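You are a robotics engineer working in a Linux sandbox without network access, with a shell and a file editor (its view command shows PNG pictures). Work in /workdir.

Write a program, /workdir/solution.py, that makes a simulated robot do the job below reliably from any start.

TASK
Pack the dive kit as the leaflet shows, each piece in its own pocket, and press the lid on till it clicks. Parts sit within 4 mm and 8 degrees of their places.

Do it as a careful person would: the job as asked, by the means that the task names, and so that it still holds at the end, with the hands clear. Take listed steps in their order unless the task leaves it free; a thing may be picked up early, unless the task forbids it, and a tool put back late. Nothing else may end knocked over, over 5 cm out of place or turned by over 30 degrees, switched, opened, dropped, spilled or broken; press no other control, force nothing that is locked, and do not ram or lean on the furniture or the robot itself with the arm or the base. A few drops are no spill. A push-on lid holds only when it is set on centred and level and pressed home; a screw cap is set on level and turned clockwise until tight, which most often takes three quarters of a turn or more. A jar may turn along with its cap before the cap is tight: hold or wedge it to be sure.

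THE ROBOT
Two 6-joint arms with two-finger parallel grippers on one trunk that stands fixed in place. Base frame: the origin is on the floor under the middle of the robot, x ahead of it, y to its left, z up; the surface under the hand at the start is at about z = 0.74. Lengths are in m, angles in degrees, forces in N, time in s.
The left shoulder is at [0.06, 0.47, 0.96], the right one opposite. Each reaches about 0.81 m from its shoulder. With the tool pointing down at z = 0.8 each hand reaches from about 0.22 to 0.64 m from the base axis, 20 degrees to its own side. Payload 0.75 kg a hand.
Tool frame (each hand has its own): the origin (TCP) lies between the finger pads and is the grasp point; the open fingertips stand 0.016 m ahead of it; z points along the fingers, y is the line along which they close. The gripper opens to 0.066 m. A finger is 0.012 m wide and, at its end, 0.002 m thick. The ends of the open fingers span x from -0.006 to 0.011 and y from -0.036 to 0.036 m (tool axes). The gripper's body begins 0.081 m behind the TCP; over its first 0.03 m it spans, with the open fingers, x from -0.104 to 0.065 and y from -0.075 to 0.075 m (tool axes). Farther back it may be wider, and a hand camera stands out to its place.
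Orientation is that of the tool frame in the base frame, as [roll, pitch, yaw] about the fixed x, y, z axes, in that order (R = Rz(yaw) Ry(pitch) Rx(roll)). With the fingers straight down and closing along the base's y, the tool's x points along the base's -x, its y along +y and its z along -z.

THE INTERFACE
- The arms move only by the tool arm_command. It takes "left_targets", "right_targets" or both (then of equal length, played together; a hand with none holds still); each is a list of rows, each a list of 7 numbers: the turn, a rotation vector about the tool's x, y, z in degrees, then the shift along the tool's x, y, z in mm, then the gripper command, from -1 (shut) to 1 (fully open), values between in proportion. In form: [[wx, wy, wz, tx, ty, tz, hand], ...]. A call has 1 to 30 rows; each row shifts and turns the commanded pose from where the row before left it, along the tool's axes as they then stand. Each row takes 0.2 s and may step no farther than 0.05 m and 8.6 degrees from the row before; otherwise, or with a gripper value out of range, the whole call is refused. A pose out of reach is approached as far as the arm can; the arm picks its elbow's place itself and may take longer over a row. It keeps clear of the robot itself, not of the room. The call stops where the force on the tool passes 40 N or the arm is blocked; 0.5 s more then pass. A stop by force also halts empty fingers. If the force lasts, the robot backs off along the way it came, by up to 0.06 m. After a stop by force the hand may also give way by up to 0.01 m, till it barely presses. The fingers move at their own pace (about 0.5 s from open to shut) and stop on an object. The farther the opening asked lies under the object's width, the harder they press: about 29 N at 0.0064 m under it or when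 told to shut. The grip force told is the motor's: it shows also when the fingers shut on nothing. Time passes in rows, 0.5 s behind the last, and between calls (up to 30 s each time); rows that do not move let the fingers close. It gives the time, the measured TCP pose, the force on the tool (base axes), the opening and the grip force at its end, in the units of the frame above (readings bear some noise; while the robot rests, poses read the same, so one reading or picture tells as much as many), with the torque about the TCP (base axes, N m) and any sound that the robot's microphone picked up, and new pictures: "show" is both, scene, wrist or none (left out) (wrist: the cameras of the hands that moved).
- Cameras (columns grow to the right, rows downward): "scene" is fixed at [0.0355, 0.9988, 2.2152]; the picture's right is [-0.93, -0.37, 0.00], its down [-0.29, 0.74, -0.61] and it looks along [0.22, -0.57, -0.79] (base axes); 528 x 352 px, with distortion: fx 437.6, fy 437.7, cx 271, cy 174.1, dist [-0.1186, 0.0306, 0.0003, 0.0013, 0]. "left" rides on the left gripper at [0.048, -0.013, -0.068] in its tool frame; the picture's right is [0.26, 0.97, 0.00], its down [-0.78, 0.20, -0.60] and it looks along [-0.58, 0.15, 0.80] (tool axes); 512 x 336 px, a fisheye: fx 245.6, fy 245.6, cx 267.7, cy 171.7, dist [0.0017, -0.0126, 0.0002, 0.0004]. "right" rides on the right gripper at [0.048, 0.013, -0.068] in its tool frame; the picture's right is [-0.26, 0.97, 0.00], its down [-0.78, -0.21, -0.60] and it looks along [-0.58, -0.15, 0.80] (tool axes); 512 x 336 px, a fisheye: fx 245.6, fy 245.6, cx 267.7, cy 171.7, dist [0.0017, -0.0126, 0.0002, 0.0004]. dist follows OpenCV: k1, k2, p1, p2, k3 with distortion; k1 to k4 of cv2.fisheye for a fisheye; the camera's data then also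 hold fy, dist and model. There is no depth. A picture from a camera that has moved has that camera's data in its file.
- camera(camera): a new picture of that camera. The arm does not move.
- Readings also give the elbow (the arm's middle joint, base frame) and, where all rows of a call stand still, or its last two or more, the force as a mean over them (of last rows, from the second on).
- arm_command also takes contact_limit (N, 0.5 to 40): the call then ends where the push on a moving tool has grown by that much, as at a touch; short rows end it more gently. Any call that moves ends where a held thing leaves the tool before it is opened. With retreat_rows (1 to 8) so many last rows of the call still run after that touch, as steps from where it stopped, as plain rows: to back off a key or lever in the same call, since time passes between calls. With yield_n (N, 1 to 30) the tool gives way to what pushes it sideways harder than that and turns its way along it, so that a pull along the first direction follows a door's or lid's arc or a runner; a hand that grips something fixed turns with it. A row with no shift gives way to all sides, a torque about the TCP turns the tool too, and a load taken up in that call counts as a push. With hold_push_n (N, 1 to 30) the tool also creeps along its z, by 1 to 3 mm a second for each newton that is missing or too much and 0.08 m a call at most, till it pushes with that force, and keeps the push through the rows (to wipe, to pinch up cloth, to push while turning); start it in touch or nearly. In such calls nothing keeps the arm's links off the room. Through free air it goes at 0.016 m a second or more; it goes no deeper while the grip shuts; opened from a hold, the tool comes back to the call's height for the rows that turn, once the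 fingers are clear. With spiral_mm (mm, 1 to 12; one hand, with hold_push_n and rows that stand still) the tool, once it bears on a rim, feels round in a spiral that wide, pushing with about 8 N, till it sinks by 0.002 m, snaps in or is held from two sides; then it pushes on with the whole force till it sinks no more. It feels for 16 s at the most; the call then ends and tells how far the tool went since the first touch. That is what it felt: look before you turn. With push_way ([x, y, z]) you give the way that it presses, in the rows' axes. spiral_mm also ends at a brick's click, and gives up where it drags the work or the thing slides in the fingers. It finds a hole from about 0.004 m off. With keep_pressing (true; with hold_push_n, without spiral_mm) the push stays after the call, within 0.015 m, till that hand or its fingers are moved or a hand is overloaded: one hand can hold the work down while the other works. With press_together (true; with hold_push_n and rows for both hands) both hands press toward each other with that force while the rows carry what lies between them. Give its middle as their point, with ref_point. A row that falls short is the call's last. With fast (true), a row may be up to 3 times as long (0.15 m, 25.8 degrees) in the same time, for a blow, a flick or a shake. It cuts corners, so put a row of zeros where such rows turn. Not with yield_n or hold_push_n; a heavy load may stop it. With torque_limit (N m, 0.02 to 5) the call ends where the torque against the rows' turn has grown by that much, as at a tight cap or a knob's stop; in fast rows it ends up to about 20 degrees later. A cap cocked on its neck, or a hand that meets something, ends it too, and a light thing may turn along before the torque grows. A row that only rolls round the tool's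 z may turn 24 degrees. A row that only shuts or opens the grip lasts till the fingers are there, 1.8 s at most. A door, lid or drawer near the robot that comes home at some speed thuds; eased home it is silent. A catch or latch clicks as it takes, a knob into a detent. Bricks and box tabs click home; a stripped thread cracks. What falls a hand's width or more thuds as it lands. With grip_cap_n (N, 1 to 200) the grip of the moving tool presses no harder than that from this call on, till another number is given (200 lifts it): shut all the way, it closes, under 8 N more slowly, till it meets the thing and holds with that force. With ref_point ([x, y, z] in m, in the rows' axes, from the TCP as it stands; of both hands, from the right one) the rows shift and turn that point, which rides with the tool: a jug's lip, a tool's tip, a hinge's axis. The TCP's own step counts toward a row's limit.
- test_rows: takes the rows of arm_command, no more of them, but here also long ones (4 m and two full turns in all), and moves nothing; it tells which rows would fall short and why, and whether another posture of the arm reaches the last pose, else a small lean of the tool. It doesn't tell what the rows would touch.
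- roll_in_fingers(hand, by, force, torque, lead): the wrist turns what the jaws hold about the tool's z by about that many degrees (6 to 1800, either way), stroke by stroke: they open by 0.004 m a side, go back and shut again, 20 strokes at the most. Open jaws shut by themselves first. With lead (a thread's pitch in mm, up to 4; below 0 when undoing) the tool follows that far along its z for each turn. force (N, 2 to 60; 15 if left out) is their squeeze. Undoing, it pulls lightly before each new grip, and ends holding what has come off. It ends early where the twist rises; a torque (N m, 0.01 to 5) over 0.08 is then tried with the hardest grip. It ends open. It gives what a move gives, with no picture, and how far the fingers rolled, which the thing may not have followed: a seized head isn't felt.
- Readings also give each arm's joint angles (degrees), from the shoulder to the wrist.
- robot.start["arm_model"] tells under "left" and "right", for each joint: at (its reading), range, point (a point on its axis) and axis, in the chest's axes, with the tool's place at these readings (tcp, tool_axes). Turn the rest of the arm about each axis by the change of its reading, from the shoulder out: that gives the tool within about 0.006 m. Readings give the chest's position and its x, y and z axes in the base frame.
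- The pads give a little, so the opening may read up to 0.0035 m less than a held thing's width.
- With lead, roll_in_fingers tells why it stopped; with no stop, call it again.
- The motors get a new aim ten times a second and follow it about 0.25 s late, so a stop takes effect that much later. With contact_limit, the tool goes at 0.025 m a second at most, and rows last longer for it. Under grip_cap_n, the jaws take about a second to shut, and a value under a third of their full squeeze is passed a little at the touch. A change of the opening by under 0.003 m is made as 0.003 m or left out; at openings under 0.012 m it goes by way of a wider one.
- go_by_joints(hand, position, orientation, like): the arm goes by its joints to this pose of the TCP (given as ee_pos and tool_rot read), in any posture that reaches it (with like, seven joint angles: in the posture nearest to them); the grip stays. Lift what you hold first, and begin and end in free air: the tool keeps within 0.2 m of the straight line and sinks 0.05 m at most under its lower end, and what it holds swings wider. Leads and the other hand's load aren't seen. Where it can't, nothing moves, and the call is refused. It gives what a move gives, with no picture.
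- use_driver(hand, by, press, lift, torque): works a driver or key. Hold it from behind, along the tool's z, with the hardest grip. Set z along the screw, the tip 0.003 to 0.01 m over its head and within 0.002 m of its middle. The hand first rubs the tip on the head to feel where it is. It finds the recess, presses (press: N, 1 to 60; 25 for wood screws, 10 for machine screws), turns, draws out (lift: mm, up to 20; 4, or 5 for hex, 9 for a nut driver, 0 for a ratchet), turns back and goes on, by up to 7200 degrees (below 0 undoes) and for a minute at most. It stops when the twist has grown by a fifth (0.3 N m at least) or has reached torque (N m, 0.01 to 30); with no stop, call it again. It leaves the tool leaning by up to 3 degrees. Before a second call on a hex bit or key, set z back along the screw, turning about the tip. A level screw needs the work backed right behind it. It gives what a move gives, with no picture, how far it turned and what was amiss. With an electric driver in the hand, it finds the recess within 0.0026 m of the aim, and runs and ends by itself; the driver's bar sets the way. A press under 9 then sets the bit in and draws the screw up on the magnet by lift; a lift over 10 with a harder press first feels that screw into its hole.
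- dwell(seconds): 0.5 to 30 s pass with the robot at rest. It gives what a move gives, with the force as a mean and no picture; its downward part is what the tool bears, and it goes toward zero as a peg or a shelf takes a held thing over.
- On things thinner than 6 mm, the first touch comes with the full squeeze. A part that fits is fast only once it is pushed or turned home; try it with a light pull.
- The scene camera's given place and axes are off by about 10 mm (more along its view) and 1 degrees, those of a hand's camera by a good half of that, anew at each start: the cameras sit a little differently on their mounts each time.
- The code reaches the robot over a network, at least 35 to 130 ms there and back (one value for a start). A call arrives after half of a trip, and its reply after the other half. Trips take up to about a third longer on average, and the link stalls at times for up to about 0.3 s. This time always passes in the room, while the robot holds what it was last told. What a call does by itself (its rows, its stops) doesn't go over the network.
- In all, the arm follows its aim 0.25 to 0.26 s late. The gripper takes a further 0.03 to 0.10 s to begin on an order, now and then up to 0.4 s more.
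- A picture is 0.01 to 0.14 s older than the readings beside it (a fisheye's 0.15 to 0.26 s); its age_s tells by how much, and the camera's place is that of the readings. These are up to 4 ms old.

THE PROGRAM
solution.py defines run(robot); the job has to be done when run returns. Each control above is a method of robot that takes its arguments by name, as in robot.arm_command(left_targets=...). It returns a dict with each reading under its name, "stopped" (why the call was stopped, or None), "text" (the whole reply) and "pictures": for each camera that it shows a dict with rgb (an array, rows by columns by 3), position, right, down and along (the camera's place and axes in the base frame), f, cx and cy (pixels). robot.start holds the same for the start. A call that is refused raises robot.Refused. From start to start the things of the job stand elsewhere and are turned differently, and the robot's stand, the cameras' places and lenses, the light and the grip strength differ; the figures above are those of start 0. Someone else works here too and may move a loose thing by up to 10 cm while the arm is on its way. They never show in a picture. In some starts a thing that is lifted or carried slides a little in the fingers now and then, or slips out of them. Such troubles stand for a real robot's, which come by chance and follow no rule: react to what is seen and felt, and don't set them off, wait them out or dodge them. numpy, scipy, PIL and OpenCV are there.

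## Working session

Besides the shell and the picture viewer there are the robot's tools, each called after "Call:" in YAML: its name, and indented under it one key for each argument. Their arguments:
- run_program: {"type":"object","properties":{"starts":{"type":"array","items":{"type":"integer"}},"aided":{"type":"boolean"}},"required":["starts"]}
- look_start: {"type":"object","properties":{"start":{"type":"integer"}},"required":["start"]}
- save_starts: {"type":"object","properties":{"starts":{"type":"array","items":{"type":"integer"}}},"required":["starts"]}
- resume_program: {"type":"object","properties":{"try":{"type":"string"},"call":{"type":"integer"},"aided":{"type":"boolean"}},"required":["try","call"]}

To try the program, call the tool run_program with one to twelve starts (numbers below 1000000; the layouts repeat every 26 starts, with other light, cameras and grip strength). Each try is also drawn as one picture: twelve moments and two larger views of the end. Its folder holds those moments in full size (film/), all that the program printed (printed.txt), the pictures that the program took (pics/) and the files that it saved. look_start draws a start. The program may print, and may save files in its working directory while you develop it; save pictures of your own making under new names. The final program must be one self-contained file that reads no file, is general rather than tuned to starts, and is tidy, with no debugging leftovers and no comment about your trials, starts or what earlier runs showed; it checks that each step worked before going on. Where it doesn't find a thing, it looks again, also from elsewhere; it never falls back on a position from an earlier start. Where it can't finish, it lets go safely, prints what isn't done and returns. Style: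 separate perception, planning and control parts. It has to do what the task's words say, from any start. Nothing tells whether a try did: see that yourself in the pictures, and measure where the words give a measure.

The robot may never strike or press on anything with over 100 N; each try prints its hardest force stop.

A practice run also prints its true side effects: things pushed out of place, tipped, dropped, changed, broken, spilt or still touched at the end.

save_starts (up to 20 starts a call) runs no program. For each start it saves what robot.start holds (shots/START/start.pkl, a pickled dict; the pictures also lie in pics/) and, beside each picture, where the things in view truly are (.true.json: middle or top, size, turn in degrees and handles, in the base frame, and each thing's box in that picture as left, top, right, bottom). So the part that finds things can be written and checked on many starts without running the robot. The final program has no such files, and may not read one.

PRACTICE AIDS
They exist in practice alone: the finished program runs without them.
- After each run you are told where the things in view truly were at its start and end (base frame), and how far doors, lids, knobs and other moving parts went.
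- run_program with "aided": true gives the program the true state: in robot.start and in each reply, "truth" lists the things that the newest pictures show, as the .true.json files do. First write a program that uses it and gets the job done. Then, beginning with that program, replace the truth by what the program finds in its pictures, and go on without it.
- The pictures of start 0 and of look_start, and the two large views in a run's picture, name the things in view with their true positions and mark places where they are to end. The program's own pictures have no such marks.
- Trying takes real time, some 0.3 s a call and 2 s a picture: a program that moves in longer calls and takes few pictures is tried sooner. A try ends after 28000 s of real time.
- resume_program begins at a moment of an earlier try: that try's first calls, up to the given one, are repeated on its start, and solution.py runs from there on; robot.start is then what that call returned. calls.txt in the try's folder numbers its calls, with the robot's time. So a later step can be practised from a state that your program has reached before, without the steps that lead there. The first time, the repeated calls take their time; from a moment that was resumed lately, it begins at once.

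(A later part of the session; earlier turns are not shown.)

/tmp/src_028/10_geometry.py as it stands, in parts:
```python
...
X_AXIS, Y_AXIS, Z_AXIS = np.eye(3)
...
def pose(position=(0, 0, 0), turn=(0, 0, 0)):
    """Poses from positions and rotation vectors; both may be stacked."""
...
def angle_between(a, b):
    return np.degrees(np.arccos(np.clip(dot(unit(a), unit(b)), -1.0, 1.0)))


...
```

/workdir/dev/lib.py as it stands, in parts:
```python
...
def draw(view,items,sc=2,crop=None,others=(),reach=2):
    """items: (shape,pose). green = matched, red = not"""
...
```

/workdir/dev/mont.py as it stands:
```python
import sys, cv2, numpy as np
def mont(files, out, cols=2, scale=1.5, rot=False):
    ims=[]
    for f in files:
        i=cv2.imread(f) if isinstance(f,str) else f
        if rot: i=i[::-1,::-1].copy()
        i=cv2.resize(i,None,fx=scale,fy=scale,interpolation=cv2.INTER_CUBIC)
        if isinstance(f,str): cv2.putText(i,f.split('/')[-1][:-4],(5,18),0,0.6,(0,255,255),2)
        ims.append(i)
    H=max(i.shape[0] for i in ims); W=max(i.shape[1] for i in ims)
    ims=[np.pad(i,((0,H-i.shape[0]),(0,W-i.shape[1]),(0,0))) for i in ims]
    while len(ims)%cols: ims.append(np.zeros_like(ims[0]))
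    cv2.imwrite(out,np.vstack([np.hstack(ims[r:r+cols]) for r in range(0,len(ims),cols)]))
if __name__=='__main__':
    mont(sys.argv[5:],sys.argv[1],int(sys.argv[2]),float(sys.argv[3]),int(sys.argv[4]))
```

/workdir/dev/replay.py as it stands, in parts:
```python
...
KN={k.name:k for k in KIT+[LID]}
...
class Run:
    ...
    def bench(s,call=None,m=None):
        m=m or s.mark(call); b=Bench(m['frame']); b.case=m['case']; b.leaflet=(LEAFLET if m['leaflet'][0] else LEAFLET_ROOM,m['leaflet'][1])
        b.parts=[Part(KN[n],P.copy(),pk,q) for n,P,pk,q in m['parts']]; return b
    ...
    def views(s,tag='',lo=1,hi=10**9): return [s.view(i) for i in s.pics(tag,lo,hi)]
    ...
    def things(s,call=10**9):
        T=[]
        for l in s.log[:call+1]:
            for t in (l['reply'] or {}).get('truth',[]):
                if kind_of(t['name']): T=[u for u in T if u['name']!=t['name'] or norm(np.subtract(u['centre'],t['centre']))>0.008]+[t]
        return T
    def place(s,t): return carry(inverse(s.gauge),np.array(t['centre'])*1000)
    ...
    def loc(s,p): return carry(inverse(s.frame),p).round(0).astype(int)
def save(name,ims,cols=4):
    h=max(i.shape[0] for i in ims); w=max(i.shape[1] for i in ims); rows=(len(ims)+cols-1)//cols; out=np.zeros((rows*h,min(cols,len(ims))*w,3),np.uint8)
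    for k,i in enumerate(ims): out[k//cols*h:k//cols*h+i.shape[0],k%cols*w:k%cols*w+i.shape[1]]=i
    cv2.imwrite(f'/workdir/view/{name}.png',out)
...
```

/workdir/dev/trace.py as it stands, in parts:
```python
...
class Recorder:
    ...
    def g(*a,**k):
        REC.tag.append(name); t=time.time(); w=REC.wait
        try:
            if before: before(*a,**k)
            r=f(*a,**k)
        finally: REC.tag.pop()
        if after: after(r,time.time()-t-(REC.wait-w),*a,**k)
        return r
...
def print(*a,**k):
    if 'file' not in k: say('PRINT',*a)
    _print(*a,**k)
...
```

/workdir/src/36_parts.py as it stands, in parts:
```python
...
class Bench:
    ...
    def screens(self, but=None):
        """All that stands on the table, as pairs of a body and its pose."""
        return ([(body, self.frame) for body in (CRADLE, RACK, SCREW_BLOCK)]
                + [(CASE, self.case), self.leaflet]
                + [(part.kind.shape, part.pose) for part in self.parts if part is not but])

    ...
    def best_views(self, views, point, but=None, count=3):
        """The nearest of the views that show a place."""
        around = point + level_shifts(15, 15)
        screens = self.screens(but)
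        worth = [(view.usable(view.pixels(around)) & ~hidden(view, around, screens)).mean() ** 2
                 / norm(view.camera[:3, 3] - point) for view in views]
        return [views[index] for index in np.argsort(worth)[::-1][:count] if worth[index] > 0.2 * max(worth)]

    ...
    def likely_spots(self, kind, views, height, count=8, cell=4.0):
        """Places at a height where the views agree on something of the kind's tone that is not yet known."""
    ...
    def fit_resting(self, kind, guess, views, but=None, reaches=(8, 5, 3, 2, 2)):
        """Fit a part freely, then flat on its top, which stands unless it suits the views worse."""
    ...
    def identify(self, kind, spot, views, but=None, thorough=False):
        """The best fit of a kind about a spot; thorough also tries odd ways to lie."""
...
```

```bash
cd /workdir; ls runs | grep 029; grep -n "seen False\|FORGET" runs/029_start33/trace.txt | head -12; grep -n "seen False\|FORGET" runs/029_start28/trace.txt | head; grep -n "seen False\|FORGET" runs/029_start30/trace.txt | head -20; sed -n '/^def hidden/,/^def /p' src/30_vision.py; cat src/20_shapes.py | sed -n 1,120p
```

```text
029_start28
029_start30
029_start33
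029_start36
029_start38
029_start40
34:  86 FORGET housing [-91  50 -12] err[195.9  60.6   8. ] yaw-0.1 tilt0/0 <<<
38:  92   seen False 0.95 0s [-88  51  -2] err[ 0.1 -0.4  0.4] yaw-0.0 tilt0/0
39:  92 FORGET housing [-88  51  -2] err[ 0.1 -0.4  0.4] yaw-0.0 tilt0/0
42:  94   seen False 1.00 0s [-88  51  -2] err[-0.5  0.4  0.2] yaw-0.0 tilt0/0
43:  94 FORGET housing [-88  51  -2] err[-0.5  0.4  0.2] yaw-0.0 tilt0/0
46:  96   seen False 1.00 0s [-88  50  -2] err[-0.7 -0.   0.5] yaw-0.1 tilt0/0
47:  96 FORGET housing [-88  50  -2] err[-0.7 -0.   0.5] yaw-0.1 tilt0/0
50:  98   seen False 0.98 0s [-88  50  -2] err[-0.7 -0.2  0.4] yaw0.0 tilt0/0
51:  98 FORGET housing [-88  50  -2] err[-0.7 -0.2  0.4] yaw0.0 tilt0/0
57: 104   seen False 0.91 0s [-88  50  -2] err[-0.9 -0.5 -0. ] yaw0.1 tilt2/0
58: 104 FORGET housing [-88  50  -2] err[-0.9 -0.5 -0. ] yaw0.1 tilt2/0
61: 106   seen False 0.94 0s [-88  51  -1] err[0.  0.1 0.7] yaw0.5 tilt0/0
49: 138   seen False 0.97 5s [500  87 -28] err[24.3 55.6  6.3] yaw12.0 tilt13/0 <<<
50: 138 FORGET charger [500  87 -28] err[24.3 55.6  6.3] yaw12.0 tilt13/0 <<<
54: 140 FORGET buckle [419  76 -27] err[ 1.3 -1.1  0.3] yaw0.4 tilt0/0
62: 157 FORGET charger [405 113 -30] err[ 49.  149.7   4. ] yaw-52.9 tilt46/0 <<<
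80: 185 FORGET light [ 88 -14  -6] err[ -7.2 393.6  19. ] yaw0.0 tilt0/0 <<<
99: 266   seen False 0.71 0s [ 88 -14  -1] err[ 0.  -0.   0.2] yaw0.0 tilt0/0
100: 266 FORGET light [ 88 -14  -1] err[ 0.  -0.   0.2] yaw0.0 tilt0/0
103: 268   seen False 0.78 0s [ 88 -14  -1] err[0.  0.4 0.2] yaw0.0 tilt0/0
104: 268 FORGET light [ 88 -14  -1] err[0.  0.4 0.2] yaw0.0 tilt0/0
107: 270   seen False 0.79 0s [ 88 -14  -1] err[-0.1  0.1  0.3] yaw0.0 tilt0/0
32:  83 FORGET housing [ -29 -121  -30] err[ 26.   -0.8 -10. ] yaw0.0 tilt1/0 <<<
41: 101   seen False 0.68 11s [ 84 102  22] err[ 270.3 -116.    32.7] yaw0.0 tilt8/90 <<<
42: 101 FORGET housing [ 84 102  22] err[ 270.3 -116.    32.7] yaw0.0 tilt8/90 <<<
105: 281 FORGET buckle [ 157 -121  -30] err[80.3 79.1  1. ] yaw68.9 tilt49/25 <<<
109: 287   seen False 0.63 6s [ 166 -104  -27] err[ 0.  -1.1 -0.3] yaw-0.2 tilt5/0 <<<
110: 287 FORGET buckle [ 166 -104  -27] err[ 0.  -1.1 -0.3] yaw-0.2 tilt5/0 <<<
129: 358   seen False 0.68 8s [ 165 -103  -27] err[ 0.6 -0.1 -0.2] yaw0.2 tilt0/0
130: 358 FORGET buckle [ 165 -103  -27] err[ 0.6 -0.1 -0.2] yaw0.2 tilt0/0
161: 403 FORGET float [  24 -118  -30] err[33.8 97.7 -4. ] yaw5.9 tilt3/0 <<<
187: 470 FORGET red filter [-114  -15  -18] err[130.1 143.3   0. ] yaw88.8 tilt0/0 <<<
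191: 475   seen False 0.90 0s [-116  -14   -6] err[-0.2  0.6  0.3] yaw0.4 tilt0/0
192: 475 FORGET red filter [-116  -14   -6] err[-0.2  0.6  0.3] yaw0.4 tilt0/0
195: 477   seen False 0.91 0s [-115  -14   -6] err[-0.4  0.4  0.3] yaw-0.2 tilt0/0
196: 477 FORGET red filter [-115  -14   -6] err[-0.4  0.4  0.3] yaw-0.2 tilt0/0
199: 479   seen False 0.88 0s [-116  -14   -6] err[-0.3  0.6  0.2] yaw-0.0 tilt0/0
200: 479 FORGET red filter [-116  -14   -6] err[-0.3  0.6  0.2] yaw-0.0 tilt0/0
203: 481   seen False 0.88 0s [-116  -14   -6] err[-0.4  0.6  0.2] yaw-0.2 tilt0/0
204: 481 FORGET red filter [-116  -14   -6] err[-0.4  0.6  0.2] yaw-0.2 tilt0/0
209: 484   seen False 0.87 0s [-116  -14   -6] err[-0.4  0.6  0.2] yaw-0.1 tilt0/0
210: 484 FORGET red filter [-116  -14   -6] err[-0.4  0.6  0.2] yaw-0.1 tilt0/0
def hidden(view, points, others, margin=0.0):
    """Which points the others, pairs of a body and its pose, hide from the camera."""
    eye = view.camera[:3, 3]
    result = np.zeros(len(points), bool)
    for body, placed in others:
        near = norm(np.cross(unit(points - eye), placed[:3, 3] - eye)) < body.extent + 2
        if near.any():
            into_body = inverse(placed)
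            result[near] |= body.blocks(carry(into_body, eye), carry(into_body, points[near]), margin)
    return result


@dataclass
class Matches:
    """Contour points, each with the plane through the camera in which its edge was seen."""
    point: np.ndarray
    plane: np.ndarray
    weight: np.ndarray
    worth: np.ndarray       # what each point counts for the fit's quality
    expected: float         # the worth of all points that ought to show
    whole: float            # and of all that would with nothing in the way

    def residuals(self, view, placed):
        """Distances from the seen edges in pixels, and their change with a nudge of the pose."""
        points = carry(placed, self.point)
        sight = points - view.camera[:3, 3]
        slope = self.plane @ view.camera[:3, :3].T * (view.lens.focal[0] / norm(sight))[:, None]
        turning = np.radians(np.cross(points - placed[:3, 3], slope))
        return dot(sight, slope), np.hstack([slope, turning])


def match_edges(view, shape, placed, reach, others=()):


# ======================================================================
# Models: shapes
# ======================================================================

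ANY, DARK, DIM, CLEAR, WHITE, SILVER, YELLOW, GREEN, BLUE, RED, PURPLE, ORANGE = range(12)
SAMPLE_STEP = 2.5


class Columns:
    """A record of arrays of equal length, whose rows can be chosen and joined."""

    @classmethod
    def join(cls, pieces):
        return cls(*map(np.concatenate, zip(*(vars(piece).values() for piece in pieces))))

    def __getitem__(self, chosen):
        return type(self)(*(values[chosen] for values in vars(self).values()))


@dataclass
class Edges(Columns):
    """Points along a shape's edges, with the normals of the two faces that meet there."""
    point: np.ndarray
    tangent: np.ndarray
    left: np.ndarray
    right: np.ndarray
    inward: np.ndarray      # towards the tone of a painted edge; zero for the edge of a solid
    radius: np.ndarray
    tone: np.ndarray
    crisp: np.ndarray       # whether the edge also shows between two visible faces
    floor: np.ndarray       # a pocket's floor edge: its mouth as x, y, half sizes and height
    owner: np.ndarray       # index of the edge's solid in its shape; -1 for a painted edge

    @staticmethod
    def along(start, end, left, right, tone, radius=0.0, inward=(0, 0, 0), crisp=False,
              floor=(0, 0, 0, 0, 0), step=SAMPLE_STEP):
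        length = norm(end - start)
        count = int(length / step + 0.5) or int(length > 0.3 * step)
        share = (np.arange(count) + 0.5) / max(count, 1)
        shared = (unit(end - start), left, right, inward, radius, tone, crisp, floor, -1)
        return Edges(start + share[:, None] * (end - start),
                     *(np.repeat(np.array([value]), count, 0) for value in shared))


class Solid:
    """A convex body: the hull of some corners, grown all round by a radius."""

    def __init__(self, corners, tone=ANY, radius=0.0):
        self.corners, self.tone, self.radius = np.array(corners, float), tone, radius
        self.hull = ConvexHull(self.corners)
        planes = self.hull.equations
        planes = planes[np.unique(planes.round(5) + 0.0, axis=0, return_index=True)[1]]
        self.normals, self.offsets = planes[:, :3], radius - planes[:, 3]
        self.low, self.high = self.corners.min(0) - radius, self.corners.max(0) + radius
        self.extent = norm(self.corners).max() + radius

    def edges(self, step=SAMPLE_STEP):
        normals, pieces = self.hull.equations[:, :3], []
        for face, neighbours in enumerate(self.hull.neighbors):
            for opposite, other in enumerate(neighbours):
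                fold = angle_between(normals[face], normals[other])
                if other > face and fold > 1.0:
                    start, end = self.corners[np.delete(self.hull.simplices[face], opposite)]
                    pieces.append(Edges.along(
                        start, end, normals[face], normals[other], self.tone, self.radius,
                        crisp=fold > 50 and self.radius < 1.3, step=step))
        return Edges.join(pieces)

    def blocks(self, eye, points, margin):
        """Whether the sight lines from eye to the points pass through the body grown by margin."""
        room = self.offsets + margin - self.normals @ eye
        rate = (points - eye) @ self.normals.T
        crossing = room / np.where(np.abs(rate) < 1e-9, 1e-9, rate)
        enter = np.where(rate < 0, crossing, 0.0).max(-1)
        leave = np.where(rate >= 0, crossing, 1.0).min(-1)
        return np.maximum(enter, 0.0) < np.minimum(leave, 1.0)

    def distance(self, points):
        """A lower bound of the distance from the body, negative inside."""
        return (points @ self.normals.T - self.offsets).max(-1)


def rectangle(width, depth, x=0.0, y=0.0, corner=0.0):
    """Outline, anticlockwise, optionally with round corners."""
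    arc = np.radians(np.linspace(0, 90, 5) if corner else [45.0])
    outline = []
    for quarter, (sx, sy) in enumerate([(1, 1), (-1, 1), (-1, -1), (1, -1)]):
        turn = arc + quarter * np.pi / 2
        centre = (x + sx * (width / 2 - corner), y + sy * (depth / 2 - corner))
        outline.append(centre + corner * np.column_stack([np.cos(turn), np.sin(turn)]))
    return np.vstack(outline)


def circle(diameter, x=0.0, y=0.0, sides=24):
    turn = np.arange(sides) * 2 * np.pi / sides
    return (x, y) + diameter / 2 * np.column_stack([np.cos(turn), np.sin(turn)])


def at_height(outline, z):
    return np.column_stack([outline, np.full(len(outline), float(z))])


def prism(outline, bottom, top, tone=ANY, radius=0.0):
    return Solid(np.vstack([at_height(outline, bottom + radius),
                            at_height(outline, top - radius)]), tone, radius)


def box(width, depth, bottom, top, tone=ANY, radius=0.0, x=0.0, y=0.0):
    return prism(rectangle(width - 2 * radius, depth - 2 * radius, x, y),
                 bottom, top, tone, radius)


def cylinder(diameter, bottom, top, tone=ANY, radius=0.0, x=0.0, y=0.0, sides=24):
    return prism(circle(diameter - 2 * radius, x, y, sides), bottom, top, tone, radius)


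def painted(outline, z, tone, face=np.eye(4), outside=False, floor=(0, 0, 0, 0, 0),
            step=SAMPLE_STEP):
```

```bash
cd /workdir; cat src/30_vision.py; cat src/40_motion.py
```

```text
# ======================================================================
# Perception: pictures and the fitting of shapes to their edges
# ======================================================================

HUES = {YELLOW: (48, 16), GREEN: (148, 28), BLUE: (220, 18), RED: (357, 12),
        PURPLE: (280, 28), ORANGE: (27, 12)}


def tone_match(colour, tone):
    """How well colours, relative to the grey of the work board, fit a tone: 0 to 1."""
    high, low = colour.max(-1), colour.min(-1)
    saturation = (high - low) / (high + 0.08)
    if tone == DARK:
        return ramp(high, 0.72, 0.5) * ramp(high - low, 0.3, 0.18)
    if tone == WHITE:
        return ramp(low, 0.5, 0.85) * ramp(saturation, 0.26, 0.16)
    if tone == SILVER:
        return ramp(low, 0.35, 0.6) * ramp(saturation, 0.3, 0.2)
    if tone not in HUES:
        return np.full(high.shape, 0.5)
    red, green, blue = np.moveaxis(colour, -1, 0)
    hue = np.degrees(np.arctan2(np.sqrt(3) * (green - blue), 2 * red - green - blue))
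    centre, width = HUES[tone]
    vivid = ramp(saturation, 0.42, 0.55) if tone == BLUE else ramp(saturation, 0.25, 0.45)
    return ramp(np.abs(wrap(hue - centre)), 1.4 * width, 0.8 * width) * vivid


def tones_match(colour, tones):
    """tone_match with one tone for each row of colours."""
    result = np.empty(colour.shape[:-1])
    for tone in np.unique(tones):
        result[tones == tone] = tone_match(colour[tones == tone], tone)
    return result


class Lens:
    """A hand camera's fisheye projection."""

    def __init__(self, picture):
        self.focal = np.array([picture['f'], picture['fy']])
        self.centre = np.array([picture['cx'], picture['cy']])
        self.distortion = np.array(picture['dist'])
        height, width = picture['rgb'].shape[:2]
        self.size = np.array([width, height])
        self.grid = self.rays(np.dstack(np.meshgrid(np.arange(width), np.arange(height))))
        lit = (picture['rgb'].max(2) > 8).astype(np.uint8)
        radius = norm(self.grid[..., :2])
        rim = np.quantile(radius[lit > 0], 0.997)
        self.field = cv2.erode((radius < rim).astype(np.uint8), np.ones((7, 7)), borderValue=0) > 0

    def stretch(self, angle):
        return 1 + np.polyval(np.append(self.distortion[::-1], 0), angle * angle)

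    def pixels(self, points):
        side = norm(points[..., :2]) + 1e-9
        angle = np.arctan2(side, points[..., 2])
        scale = angle * self.stretch(angle) / side
        return self.centre + self.focal * points[..., :2] * scale[..., None]

    def rays(self, pixels):
        flat = (pixels - self.centre) / self.focal
        bent = angle = norm(flat) + 1e-9
        for _ in range(6):
            angle = bent / self.stretch(angle)
        return np.concatenate([flat * (np.sin(angle) / bent)[..., None],
                               np.cos(angle)[..., None]], -1)

    def within(self, pixels, mask):
        column, row = np.moveaxis(np.clip(pixels.round().astype(int), 0, self.size - 1), -1, 0)
        return mask[row, column]

    def cover(self, shape, placed, margin):
        """The pixels that a shape, at a pose in the camera's frame, covers."""
        covered = np.zeros(self.size[::-1], np.uint8)
        into_shape = inverse(placed)
        far = carry(into_shape, self.grid[1::3, 1::3].reshape(-1, 3) * 1000.0)
        coarse = shape.blocks(into_shape[:3, 3], far, 0.0).reshape(self.grid[1::3, 1::3].shape[:2])
        coarse = np.kron(coarse, np.ones((3, 3), np.uint8))[:self.size[1], :self.size[0]]
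        covered[:coarse.shape[0], :coarse.shape[1]] = coarse
        return cv2.dilate(covered, cv2.getStructuringElement(cv2.MORPH_ELLIPSE, (2 * margin + 1,) * 2)) > 0


class View:
    """One picture with the camera's pose, the joint readings and the usable pixels."""

    def __init__(self, rgb, lens, camera, clear, joints=None):
        self.lens, self.camera, self.joints = lens, camera, joints
        self.clear = clear
        self.colour = rgb / self.neutral_grey(rgb)

    def neutral_grey(self, rgb):
        """The commonest pale, unsaturated colour, as a reference for exposure and colour cast."""
        colours = rgb[::3, ::3][self.clear[::3, ::3]].astype(np.float32)
        high = colours.max(1)
        pale = (high - colours.min(1) < 0.17 * high) & (high > 0.6 * np.quantile(high, 0.8))
        return np.median(colours[pale] if pale.sum() > 300 else colours, 0) + 1.0

    def pixels(self, points):
        return self.lens.pixels(carry(inverse(self.camera), points))

    def usable(self, pixels):
        return self.lens.within(pixels, self.clear)

    def sample(self, pixels, image=None):
        flat = pixels.astype(np.float32).reshape(-1, 2)
        grid = np.resize(flat, (len(flat) // 1000 + 1, 1000, 2))
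        values = cv2.remap(self.colour if image is None else image, grid, None, cv2.INTER_LINEAR)
        return values.reshape(1000 * len(grid), -1)[:len(flat)].reshape(pixels.shape[:-1] + (-1,))

    @cached_property
    def background(self):
        """How pale the surroundings of each pixel are."""
        pale = np.where(self.clear, self.colour.min(2), 1.0)
        return cv2.medianBlur(np.clip(128 * pale, 0, 255).astype(np.uint8), 81) / np.float32(128)


def hidden(view, points, others, margin=0.0):
    """Which points the others, pairs of a body and its pose, hide from the camera."""
    eye = view.camera[:3, 3]
    result = np.zeros(len(points), bool)
    for body, placed in others:
        near = norm(np.cross(unit(points - eye), placed[:3, 3] - eye)) < body.extent + 2
        if near.any():
            into_body = inverse(placed)
            result[near] |= body.blocks(carry(into_body, eye), carry(into_body, points[near]), margin)
    return result


@dataclass
class Matches:
    """Contour points, each with the plane through the camera in which its edge was seen."""
    point: np.ndarray
    plane: np.ndarray
    weight: np.ndarray
    worth: np.ndarray       # what each point counts for the fit's quality
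    expected: float         # the worth of all points that ought to show
    whole: float            # and of all that would with nothing in the way

    def residuals(self, view, placed):
        """Distances from the seen edges in pixels, and their change with a nudge of the pose."""
        points = carry(placed, self.point)
        sight = points - view.camera[:3, 3]
        slope = self.plane @ view.camera[:3, :3].T * (view.lens.focal[0] / norm(sight))[:, None]
        turning = np.radians(np.cross(points - placed[:3, 3], slope))
        return dot(sight, slope), np.hstack([slope, turning])


def match_edges(view, shape, placed, reach, others=()):
    """Look for each contour point's edge within reach pixels across it."""
    eye = carry(inverse(placed), view.camera[:3, 3])
    contour = shape.contour(eye, placed[2, :3])
    points = carry(placed, contour.point)
    length = norm(np.cross(contour.tangent, unit(contour.point - eye)))
    whole = length[contour.certain].sum()
    shown = view.usable(view.pixels(points)) & ~hidden(view, points, others) & (contour.certain | (reach <= 3))
    contour, length = contour[shown], length[shown]
    if not shown.any():
        return Matches(contour.point, contour.point, length, length, 0.0, whole)
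    seen_from = inverse(view.camera) @ placed
    points = carry(seen_from, contour.point)
    pixel_size = norm(points)[:, None] / view.lens.focal[0]
    outward = contour.outward @ seen_from[:3, :3].T * pixel_size
    tangent = contour.tangent @ seen_from[:3, :3].T * pixel_size
    centre = view.lens.pixels(points)
    across = view.lens.pixels(points + outward) - centre
    along = unit(view.lens.pixels(points + tangent) - centre)
    steps = np.arange(-reach - 1.5, reach + 1.51, 0.5)
    line = centre[:, None] + across[:, None] * steps[:, None]
    profile = view.sample(line[:, :, None] + along[:, None, None] * np.arange(-1, 2)[:, None]).mean(2)
    contrast = norm(profile[:, 2:] - profile[:, :-2])
    peak, before, after = contrast[:, 2:-2], contrast[:, 1:-3], contrast[:, 3:-1]
    fitting = tones_match(profile, contour.tone)
    toned = fitting[:, :-6] * (1 - 0.6 * fitting[:, 6:])
    toned[~contour.certain | (contour.tone == ANY)] = 0.5
    dim = contour.tone == DIM
    toned[dim] = ramp((profile[dim, 5:-1] - profile[dim, 1:-5]).mean(-1), 0.0, 0.1) - 0.1
    strength = ramp(peak, 0.02, 0.2) ** 0.5 * (0.1 + toned) * ((peak >= before) & (peak > after))
    strength *= view.usable(line[:, 3:-3])
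    best = (strength * np.exp(-(steps[3:-3] / reach) ** 2)).argmax(1)
    peak, before, after, strength = (values[np.arange(len(best)), best]
                                     for values in (peak, before, after, strength))
    offset = steps[3:-3][best] + 0.25 * (before - after) / np.minimum(before - 2 * peak + after, -1e-6)
    plane = unit(np.cross(tangent, points + outward * offset[:, None]))
    found = strength > 0.1
    weight = ramp(strength, 0.0, 0.5) * np.where(contour.certain, 1.0, 0.4) * length
    worth = ramp(strength, 0.1, 0.25) * contour.certain * length
    return Matches(contour.point[found], plane[found], weight[found], worth[found],
                   length[contour.certain].sum(), whole)


@dataclass
class Fit:
    pose: np.ndarray
    information: np.ndarray     # what the pictures alone tell about a nudge of the pose
    quality: float              # share of the visible contour that lies on fitting edges
    shown: float                # share of the contour that is visible
    support: float              # number of visible contour points

    @property
    def evidence(self):
        """How much more of the views this fit explains than chance would."""
        return self.support * (self.quality - 0.3)


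def strongest(fits):
    return max([Fit(np.eye(4), np.zeros((6, 6)), 0.0, 0.0, 0.0), *fits], key=lambda fit: fit.evidence)


LOOSE = spread(15, 15, 15, 15, 15, 15)
SHIFT_ONLY = spread(0.3, 0.3, 0.3, 0.01, 0.01, 0.01)
CAMERA_PLAY = 0.9


def adjust(matches, placed, reach, prior, anchor):
    """The pose that best suits pairs of matches and their view; stray edges count ever less."""
    weight = np.concatenate([match.weight for match, _ in matches])
    for scale in (0.6 * reach, 0.4 * reach, 0.25 * reach):
        residual, slope = map(np.concatenate, zip(*(
            match.residuals(view, placed) for match, view in matches)))
        trusted = slope.T * (weight / (1 + (residual / scale) ** 2))
        information = trusted @ slope
        step = -np.linalg.solve(information + prior,
                                trusted @ residual + prior @ twist_between(anchor, placed))
        placed = nudge(placed, step)
    close = ramp(np.abs(residual + slope @ step), 1.3, 0.7)
    agreeing = close @ np.concatenate([match.worth for match, _ in matches])
    expected, whole = np.sum([(match.expected, match.whole) for match, _ in matches], 0)
    return Fit(placed, information, agreeing / (expected + 3.0), expected / (whole + 1e-9), expected)


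def fit_shape(shape, guess, views, reaches=(8, 5, 3, 2, 2), prior=LOOSE, others=(), anchor=None):
    """Move a shape until its contours lie on the edges in the views; prior ties it to anchor.

    Of several views, each may give way a little, as the cameras' places are not known exactly.
    """
    placed, anchor = guess, guess if anchor is None else anchor
    eased = [copy.copy(view) for view in views]
    for reach in reaches:
        matches = [(match_edges(view, shape, placed, reach, others), view) for view in eased]
        fit = adjust(matches, placed, reach, prior, anchor)
        placed = fit.pose
        for (match, view), given in zip(matches, views) if len(views) > 1 and reach <= 5 else ():
            alone = adjust([(match, view)], placed, reach, SHIFT_ONLY, placed).pose
            shift = (view.camera - given.camera + placed - alone)[:3, 3]
            view.camera = pose(shift * CAMERA_PLAY / max(norm(shift), CAMERA_PLAY)) @ given.camera
    return fit


def score_poses(shape, candidates, shifts, views, width, others=()):
    """Share of the contour that has a fitting edge within width mm, for each pose and shift."""
    agreeing, expected = np.zeros((2, len(candidates), len(shifts)))
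    for view, (index, placed) in itertools.product(views, enumerate(candidates)):
        contour = shape.contour(carry(inverse(placed), view.camera[:3, 3]), placed[2, :3])
        contour = contour[contour.certain]
        contour = contour[::len(contour.point) // 70 + 1]
        if not len(contour.point):
            continue
        points = carry(placed, contour.point)[:, None] + shifts
        across = (contour.outward @ placed[:3, :3].T * width)[:, None]
        pixels = view.pixels(np.stack([points - across, points + across], 1))
        seen = view.usable(pixels).all(1) & ~hidden(view, points[:, len(shifts) // 2], others)[:, None]
        colour = view.sample(pixels)
        fitting = tones_match(colour, contour.tone)
        edge = ramp(norm(colour[:, 0] - colour[:, 1]), 0.05, 0.35)
        agreeing[index] += (seen * edge * fitting[:, 0] * (1 - 0.5 * fitting[:, 1])).sum(0)
        expected[index] += seen.sum(0)
    return agreeing / (expected + 12.0)


def level_shifts(reach, step):
    steps = np.arange(-int(reach / step), int(reach / step) + 1) * step
    return at_height(np.dstack(np.meshgrid(steps, steps)).reshape(-1, 2), 0)


def best_guesses(shape, candidates, shifts, views, width, count, others=(), allowed=True):
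    """The most promising of the shifted candidates that are not alike, as pairs of score and pose."""
    scores = allowed * score_poses(shape, candidates, shifts, views, width, others)
    guesses, scores = pose(shifts[scores.argmax(1)]) @ np.array(candidates), scores.max(1)
    chosen = []
    while len(chosen) < count and scores.max() >= 0:
        chosen.append((scores.max(), guesses[scores.argmax()]))
        distances, angles = gap(chosen[-1][1], guesses)
        scores[(distances < 2 * width) & (angles < 10)] = -1.0
    return chosen


# ======================================================================
# Planning: clearance, routes and viewpoints
# ======================================================================

POINTING_DOWN = frame(-X_AXIS, Y_AXIS)


def clearance(tools, balls, obstacles, enough=60.0):
    """For each tool pose, the least distance between the balls and the obstacles."""
    centres, radii = balls
    points = carry(tools, centres)
    low, high = points.min((0, 1)), points.max((0, 1))
    result = np.full(len(tools), enough)
    for body, placed in obstacles:
        origin = placed[:3, 3]
        if norm(origin - np.clip(origin, low, high)) < body.extent + radii.max() + enough:
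            distance = body.distance((points - origin) @ placed[:3, :3]) - radii
            result = np.minimum(result, distance.min(1))
    return result


def tool_line(kinematics, start, end, step=8.0):
    """Joint values that take the tool along a straight line from start (left out) to end."""
    twist = twist_between(start, end)
    count = int(max(norm(twist[:3]) / step, norm(twist[3:]) / 4)) + 1
    return kinematics.joints(nudge(start, np.outer(np.arange(1, count + 1) / count, twist)))


DETOURS = sorted((np.array([waist, -lift, fold, 0, 0, 0]) for waist in (0, -6, 6, -12, 12)
                  for lift, fold in ((0, 0), (3, 0), (6, 0), (10, 0), (15, 0), (16, 14), (26, 22))),
                 key=lambda detour: np.abs(detour).sum())


def climb(kinematics, joints, balls, obstacles, wanted):
    """Joint values from a pose straight up until there is room, as far as the arm reaches."""
    tools = raised(kinematics.tool(joints), np.arange(0, 85, 14))
    path = np.vstack([joints, kinematics.joints(tools[1:])])
    reached = 1 + np.cumprod(kinematics.margin(path[1:]) > 0).sum()
    room = clearance(tools[:reached], balls, obstacles, wanted)
    return path[:np.argmax(room > room.max() - 2) + 1]


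def crossing(kinematics, start, end, balls, obstacles, wanted):
    """A path in joint space, start left out, that bends up and aside enough to keep its distance."""
    ends = kinematics.tool(np.array([start, end]))
    distance, angle = gap(*ends)
    rows = int(max(distance / 30, angle / 6, np.abs(end - start).max() / 7)) + 1
    share = np.linspace(0, 1, 3 * rows + 1)[1:]
    line = start + np.outer(share, end - start)
    bulge = ramp(np.minimum(share, 1 - share), 0, max(0.25, 1.5 / rows))
    needed = np.minimum(wanted, np.interp(share, (0, 1), clearance(ends, balls, obstacles)) - 3 + 10 * bulge)
    best, best_spare = line, -np.inf
    for detour in DETOURS:
        path = line + np.outer(bulge, detour)
        if kinematics.margin(path).min() < min(0, kinematics.margin(line).min()):
            continue
        spare = (clearance(kinematics.tool(path), balls, obstacles) - needed).min()
        if spare > best_spare + 0.5:
            best, best_spare = path, spare
        if spare >= 0:
            break
    return best[2::3]


def plan_route(kinematics, start, end, balls, obstacles, wanted=25.0):
    """Joint values, a row apart, that lead up, across and down."""
    up, down = (climb(kinematics, joints, balls, obstacles, wanted) for joints in (start, end))
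    return np.vstack([up[1:], crossing(kinematics, up[-1], down[-1], balls, obstacles, wanted), down[-2::-1]])


def tool_orientations(tilts=(15, 30, 45)):
    leans = [np.eye(4)] + [about(Z_AXIS, way) @ about(Y_AXIS, -tilt) @ about(Z_AXIS, -way)
                           for tilt in tilts for way in range(0, 360, 45)]
    return np.array([lean @ about(Z_AXIS, yaw) @ POINTING_DOWN
                     for lean in leans for yaw in range(0, 360, 20)])


ORIENTATIONS = tool_orientations()


def viewpoints(arm, target, distance, obstacles, room, angle=20.0):
    """Joint values from which the camera has the target at a distance, just ahead of the fingertips.

    The angle is measured from the tool's axis towards the fingers.
    """
    sight = about(Y_AXIS, -angle)[:3, 2]
    tools = ORIENTATIONS.copy()
    tools[:, :3, 3] = target - tools[:, :3, :3] @ (arm.mount[:3, 3] + distance * sight)
    joints = arm.kinematics.joints(tools)
    good = ((arm.kinematics.margin(joints) > 7) & (np.abs(joints[:, 3]) < 80) & (np.abs(joints[:, 5]) < 135)
            & (tools[:, 2, :3] @ sight < -0.5))
    if good.any():
        good[good] = clearance(tools[good], gripper_balls(FULL_OPENING), obstacles, room + 1) > room
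    return joints[good]


def most_varied(features, count, first=0):
    """Indices of rows that lie as far from each other as may be."""
    chosen = [first]
    while len(chosen) < min(count, len(features)):
        chosen.append(np.min([norm(features - features[index]) for index in chosen], 0).argmax())
    return chosen


def covering_views(arm, points, targets, distance, obstacles, count, eyes=()):
    """Joint values for views of some targets that show all the points, from other places than eyes."""
    joints = np.vstack([viewpoints(arm, target, farther * distance, obstacles, 33.0)
                        for target in targets for farther in ((1,) if len(targets) > 3 else (1, 1.25, 1.6))])
    cameras = arm.kinematics.tool(joints) @ arm.mount
    seen = carry(inverse(cameras), points)
    shown = (arm.lens.within(arm.lens.pixels(seen), arm.clear_pixels(FULL_OPENING))
             * ramp(norm(seen), 2 * distance, 0.8 * distance))
    handy = 1 - 0.002 * np.abs(joints - arm.joints).max(1)
    unseen, eyes, chosen = np.ones(len(points)), list(eyes), []
    while len(chosen) < min(count, len(joints)):
        fresh = np.prod([ramp(norm(cameras[:, :3, 3] - eye), -10, 0.8 * distance) for eye in eyes], 0)
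        chosen.append((shown @ unseen * handy * fresh).argmax())
        eyes.append(cameras[chosen[-1], :3, 3])
        unseen *= 1 - 0.6 * shown[chosen[-1]]
    return joints[chosen]
```

```bash
cd /workdir; cat dev/ed.py; cat dev/lib.py | head -60; sed -n 1,140p runs/029_start30/trace.txt | cut -c1-170 | grep -v "lower left\|confirm\|hand q" | head -120
```

```text
def sub(f,a,b):
    f='/workdir/src/'+f if '/' not in f else f
    s=open(f).read(); assert s.count(a)==1,(f,a,s.count(a)); open(f,'w').write(s.replace(a,b))
def between(f,a,z,b):
    """replace from the start of a up to (not including) z"""
    f='/workdir/src/'+f if '/' not in f else f
    s=open(f).read(); assert s.count(a)==1,(f,a,s.count(a)); i=s.index(a); j=s.index(z,i+1) if z else len(s); open(f,'w').write(s[:i]+b+s[j:])
"""dev helper: exec all src modules into this namespace"""
import glob, pickle, sys, os, time
for _f in sorted(glob.glob('/workdir/src/*.py')):
    exec(compile(open(_f).read(), _f, 'exec'), globals())
np.set_printoptions(suppress=True, precision=2, linewidth=170)
sys.path.insert(0,'/workdir/dev')
from mont import mont
def read_pose(r,h):
    T=pose(np.array(r[h+'_ee_pos'])*1000); T[:3,:3]=Rotation.from_euler('xyz',r[h+'_tool_rot'],degrees=True).as_matrix(); return T
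def pic_pose(p):
    T=pose(np.array(p['position'])*1000); T[:3,:3]=Rotation.from_matrix(np.array([p['right'],p['down'],p['along']]).T).as_matrix(); return T
NOM={'right':pose((47.8,12.7,-68.3)),'left':pose((47.8,-12.7,-68.3))}
NOM['right'][:3,:3]=Rotation.from_matrix([[-.2563,-.7758,-.5766],[.9666,-.2057,-.1528],[0,-.5965,.8026]]).as_matrix()
NOM['left'][:3,:3]=Rotation.from_matrix([[.2559,-.7757,-.5769],[.9667,.2055,.1525],[0,-.5967,.8024]]).as_matrix()
def bgr(view): return np.clip(view.colour[...,::-1]*165,0,255).astype(np.uint8).copy()
def visible_contour(view, shape, placed, others=()):
    contour = shape.contour(carry(inverse(placed), view.camera[:3, 3]),placed[2,:3]); points = carry(placed, contour.point)
    return contour[view.usable(view.pixels(points)) & ~hidden(view, points, others)]
def draw(view,items,sc=2,crop=None,others=(),reach=2):
    """items: (shape,pose). green = matched, red = not"""
    im=bgr(view); im[~view.clear]=im[~view.clear]*0.7+[30,0,30]
    im=cv2.resize(im,None,fx=sc,fy=sc,interpolation=cv2.INTER_CUBIC); U=[]
    for sh,P in items:
        c=visible_contour(view,sh,P,others); m=match_edges(view,sh,P,reach,others); r=m.residuals(view,P)[0]
        good={tuple(p.round(3)) for p,e,w in zip(m.point,r,m.weight) if abs(e)<1 and w>0.15}
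        for p,u,ce in zip(c.point,view.pixels(carry(P,c.point)),c.certain):
            U.append(u); cv2.circle(im,tuple((((u+0.5)*sc-0.5)*8).round().astype(int)),6,((0,255,0) if ce else (255,255,0)) if tuple(p.round(3)) in good else ((0,0,255) if ce else (255,0,255)),-1,cv2.LINE_AA,3)
    if crop:
        cc=(np.min(U,0)+np.max(U,0))/2 if U else np.array([256,168]); im=cv2.getRectSubPix(im,(int(crop*sc),int(crop*sc)),tuple((cc*sc).round().astype(float)))
    return im
def shape_residual(view,shape,P,rays,others=()):
    """signed px distance of measured rays (camera frame; with tangent sign) from the nearest model contour"""
    c=shape.contour(carry(inverse(P),view.camera[:3,3])); S=inverse(view.camera)@P
    d=unit(carry(S,c.point)); o=c.outward@S[:3,:3].T
    k=(rays[0]@d.T-2e-4*(1-np.abs(rays[1]@o.T))).argmax(1)
    return dot(rays[0]-d[k],o[k])*view.lens.focal[0]
def measured_rays(view,shape,P,reach,others=(),minw=0.15):
    m=match_edges(view,shape,P,reach,others); d=unit(carry(inverse(view.camera)@P,m.point)); k=m.weight>minw
    return (unit(d-m.plane*dot(d,m.plane)[:,None])[k],m.plane[k],m.weight[k])
   9 find_case q0.93 4.4s [500.7  26.5 789.6]
  22 find_case q0.95 3.2s [514.   43.3 801.9]
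  32 ready 12s [10, 10] case [511.   26.2 788. ] gauge [-1.   3.8  0.   0.   0.   0.6] [array([ 1.4, -0.3, -0.4, -3.4, -1. , -1.3]), array([ 0.5, -0.2, -0. , -3.6,  1.3, 
  32 leaflet True [ 78 225 -47] -6
  46 search 92s 30 views {'thorough': False} missing ['buckle', 'purple filter', 'screw']
  46    found float 0.94 [ 122 -152  -26] err[-0.2 -0.4  0.1] yaw-0.5 tilt0/0
  46    found light 0.66 [463 -10 -25] err[ 0.3 -0.2  0.4] yaw0.0 tilt0/0
  46    found buckle 0.75 [494 184 -35] err[-0.  -0.6  0.4] yaw0.7 tilt0/0
  46    found red filter 0.83 [240 -10 -14] err[ 0.1 -0.1 -0.1] yaw-0.1 tilt0/0
  46    found orange filter 0.93 [210 -10 -14] err[ 0.2 -0.5 -0.2] yaw-0.2 tilt0/0
  46    found lid 0.94 [-307   66   -9] err[-0.1  0.5  0.3] yaw0.5 tilt0/0
  46    found housing 0.79 [233 113 -20] err[0.3 0.5 0.4] yaw0.8 tilt0/0
  46    found camera 0.94 [ 323 -175  -25] err[0.1 0.  0.4] yaw-0.2 tilt0/0
  46    found charger 0.77 [357 110 -25] err[0.3 0.3 0.9] yaw0.4 tilt0/0
  46    found screw 0.95 [345 -90 -27] err[ 0.3 -0.  -0.2] yaw0.0 tilt90/90
  46    found battery 0.94 [345 -10 -19] err[ 0.5  0.2 -0.1] yaw-0.1 tilt0/0
  46    found battery 0.94 [545  13 -31] err[ 0.3 -0.3  0. ] yaw0.5 tilt0/0
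  46    found battery 0.84 [375  -9 -19] err[0.6 0.4 0.1] yaw-0.0 tilt0/0
  46 search 46s 30 views {'thorough': True} missing ['buckle', 'purple filter', 'screw']
  46 == housing
  48   seen True 1.00 0s [233 114 -20] err[0.6 0.5 0.2] yaw0.1 tilt0/0
  48   pick right w58 tilt15 margin12 tip [-0.  0. -1.] 
  57   to [ -30 -146  -20] tilt0/15
  68   seen True 0.94 0s [ -30 -146  -20] err[-0.2 -0.5 -0.3] yaw0.0 tilt0/0
  68   pick left w58 tilt20 margin30 tip [0. 0. 2.] 
  79 DROP housing [ -39 -125   67]
  81 PRINT Setback: let fall
  83 FORGET housing [ -29 -121  -30] err[ 26.   -0.8 -10. ] yaw0.0 tilt1/0 <<<
  83 recovered; holding False
  86 search 20s 3 views {} missing ['buckle', 'purple filter']
  86    found housing 0.68 [ 84 102  22] err[ 270.3 -116.    32.7] yaw0.0 tilt8/90 <<<
  86    found screw 0.58 [-99 -69  -4] err[ 98.  606.3  18.8] yaw0.0 tilt91/160 <<<
  86 search 17s 3 views {'thorough': True} missing ['buckle', 'purple filter']
  99 search 3s 12 views {'thorough': False} missing ['buckle']
  99    found purple filter 0.94 [270  -9 -14] err[ 0.5 -0.4 -0.3] yaw-0.0 tilt0/0
  99 search 15s 12 views {'thorough': True} missing ['buckle']
 101   seen False 0.68 11s [ 84 102  22] err[ 270.3 -116.    32.7] yaw0.0 tilt8/90 <<<
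 101 FORGET housing [ 84 102  22] err[ 270.3 -116.    32.7] yaw0.0 tilt8/90 <<<
 101 search 6s 2 views {} missing ['buckle', 'housing']
 104 search 11s 3 views {} missing ['housing']
 104    found buckle 0.75 [ 237 -198  -30] err[ 3.4 -0.2  0.6] yaw1.7 tilt44/24 <<<
 104 search 66s 3 views {'thorough': True} missing ['housing']
 118 search 18s 12 views {'thorough': False} missing ['housing']
 118 search 44s 12 views {'thorough': True} missing []
 118    found housing 0.73 [ -31 -168  -11] err[ 0.1 -0.7 -0.3] yaw0.0 tilt90/90
 120   seen True 0.76 1s [ -32 -168  -11] err[-0.1 -0.4 -0.4] yaw0.0 tilt90/90
 120   pick left w31 tilt55 margin30 tip [-16.   17.   -4.5] 
 130   to [  30 -146    0] tilt90/35
 141   seen True 0.66 1s [  30 -149    0] err[-0.5 -0.6  0.3] yaw0.0 tilt90/90
 141   pick left w58 tilt35 margin30 tip [-0.   0.   4.5] 
 150   to [-88  50   4] tilt0/55
 161     insert True (0, 0, 0)
 164   seat housing 1 q0.74 shown0.55 off [0.8 1.  1.3] err[-0.2  2.   1.3] yaw0.3 tilt0/0
 164   done cpu 235s clock 610 real 794
 164 == camera
 167   seen True 0.93 0s [ 323 -175  -24] err[ 0.3 -0.4  0.7] yaw-0.2 tilt0/0
 167   pick right w46 tilt45 margin9 tip [24. -0.  1.] 
 176   to [-4 49  9] tilt4/45
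 188     insert True (0, 0, 0)
 191   seat camera 1 q0.72 shown0.68 off [-0.8  0.8  0.7] err[0.2 1.8 1.2] yaw0.2 tilt3/0
 194   seat camera 3 q0.72 shown0.71 off [ 0.5 -0.6  0.9] err[1.5 0.4 1.4] yaw-0.3 tilt5/0
 194   doubt -> True 3s err[1.5 0.4 1.4] yaw-0.3 tilt5/0
 194   done cpu 9s clock 676 real 864
 194 == charger
 196   seen True 0.98 0s [357 111 -25] err[0.6 0.1 1.1] yaw0.4 tilt0/0
 196   pick right w44 tilt30 margin16 tip [-9. -0.  2.] 
 208   to [64 50  6] tilt0/30
 228     insert True (0, 0, 0)
 231   seat charger 1 q0.97 shown0.87 off [ 0.5 -0.1  0.7] err[ 0.5 -0.1  0.7] yaw-0.0 tilt0/0
 231   done cpu 11s clock 745 real 941
 231 == light
 233   seen True 0.85 0s [463  -9 -24] err[ 0.5 -0.4  0.6] yaw0.0 tilt0/0
 233   pick right w40 tilt10 margin31 tip [-0.  -0.   6.5] 
 244   to [ 88 -14  -1] tilt0/10
 262     insert True (0, 0, 0)
 265   seat light 1 q0.90 shown0.75 off [-0.  -0.3  0.4] err[-0.  -0.3  0.4] yaw0.0 tilt1/0
 265   done cpu 3s clock 798 real 995
 265 == buckle
 267   seen True 0.56 6s [ 237 -201  -31] err[-0.4 -0.1 -0.1] yaw-0.2 tilt25/24
 267   pick right w15 tilt10 margin38 tip [-0.  -0.   5.8] 
 277 DROP buckle [ 160 -126  142]
 278 HEARD heard: thud
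 279 PRINT Setback: let fall
 281 FORGET buckle [ 157 -121  -30] err[80.3 79.1  1. ] yaw68.9 tilt49/25 <<<
 281 recovered; holding False
 285 search 1s 3 views {} missing []
 285    found buckle 0.63 [ 166 -104  -27] err[ 0.  -1.1 -0.3] yaw-0.2 tilt5/0 <<<
 287   seen False 0.63 6s [ 166 -104  -27] err[ 0.  -1.1 -0.3] yaw-0.2 tilt5/0 <<<
 287 FORGET buckle [ 166 -104  -27] err[ 0.  -1.1 -0.3] yaw-0.2 tilt5/0 <<<
 290 search 2s 3 views {} missing ['buckle']
 290 search 33s 3 views {'thorough': True} missing ['buckle']
 305 search 2s 12 views {'thorough': False} missing ['buckle']
 305 search 9s 12 views {'thorough': True} missing ['buckle']
 307   seen True 0.71 1s [493 185 -35] err[ 0.7 -0.5  0.2] yaw0.2 tilt0/0
 307   pick right w16 tilt20 margin13 tip [-0.   0.   5.8] 
 319   to [ 30 -66   2] tilt0/20
 321   to [ 30 -66   2] tilt0/20
 338     insert True (0, 0, 0)
 341   seat buckle 1 q0.86 shown0.40 off [ 0.4  0.7 -0.1] err[ 0.4 -0.3 -0.1] yaw0.1 tilt1/0
 341   done cpu 79s clock 1030 real 1240
 341 == buckle
 356 search 2s 12 views {'thorough': False} missing []
 356    found buckle 0.68 [ 165 -103  -27] err[ 0.6 -0.1 -0.2] yaw0.2 tilt0/0
 358   seen False 0.68 8s [ 165 -103  -27] err[ 0.6 -0.1 -0.2] yaw0.2 tilt0/0
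 358 FORGET buckle [ 165 -103  -27] err[ 0.6 -0.1 -0.2] yaw0.2 tilt0/0
 361 search 25s 3 views {'thorough': True} missing ['buckle']
 376 search 1s 12 views {'thorough': False} missing ['buckle']
 376 search 9s 12 views {'thorough': True} missing ['buckle']
 376 PRINT Setback: the buckle cannot be found
 377 recovered; holding False
 377 PRINT Setback: the buckle cannot be found
 378 recovered; holding False
 378 PRINT Setback: the buckle cannot be found
 379 recovered; holding False
 379 PRINT Setback: the buckle cannot be found
```

```bash
cd /workdir; ls runs | grep -E "_start(4|30|56)$"; ls shots; cat > dev/x20.py <<'E'
from replay import *
R=Run('029_start30'); K=KN['screw']
b=R.bench(46)
T=[t for t in R.things(46) if 'screw' in t['name']]
for t in T: print(t, R.loc(R.place(t)))
t=[t for t in T if t['tilt']>120][0]; P=R.place(t)
V=R.views('',1,46)
print([R.loc(s) for h in K.probes for s in b.likely_spots(K,V,h)])
ims=[]
for th in (False,True):
    f=b.identify(K,P,V,thorough=th); g=b.fit_resting(K,f.pose,b.best_views(V,P)); print('identify at truth q%.2f raw %.2f'%(f.quality,g.quality),R.loc(f.pose[:3,3]),angle_between(f.pose[:3,2],Z_AXIS))
    for v in b.best_views(V,P)[:3]: ims.append(draw(v,[(K.shape,f.pose)],4,crop=80,others=b.screens()))
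save('c20',ims,3)
E
cd dev; python x20.py
```

```text
005_start4
023_start4
029_start30
0
1
10
11
12
13
14
15
16
17
18
19
2
20
21
22
23
24
25
3
4
5
6
7
8
9
{'name': 'black knob screw', 'centre': [0.42, -0.315, 0.761], 'size': [0.025, 0.025, 0.045], 'yaw': 114.0, 'tilt': 90, 'foot_top_z': [0.748, 0.773]} [345 -90 -27]
{'name': 'black knob screw', 'centre': [0.343, -0.477, 0.765], 'size': [0.025, 0.025, 0.045], 'yaw': -161.0, 'tilt': 160, 'foot_top_z': [0.739, 0.792]} [ 507 -167  -23]
[array([ 502, -167,  -36]), array([-98,  61,  12]), array([54, 61, 12]), array([-10,  61,  12]), array([ 366, -187,  -36]), array([-106,  -67,   12]), array([486, -79, -28]), array([ 86, -11,  12])]
identify at truth q0.60 raw 0.57 [ 497 -150  -36] 90.00485636247909
identify at truth q0.60 raw 0.57 [ 497 -150  -36] 90.00485636247909
```

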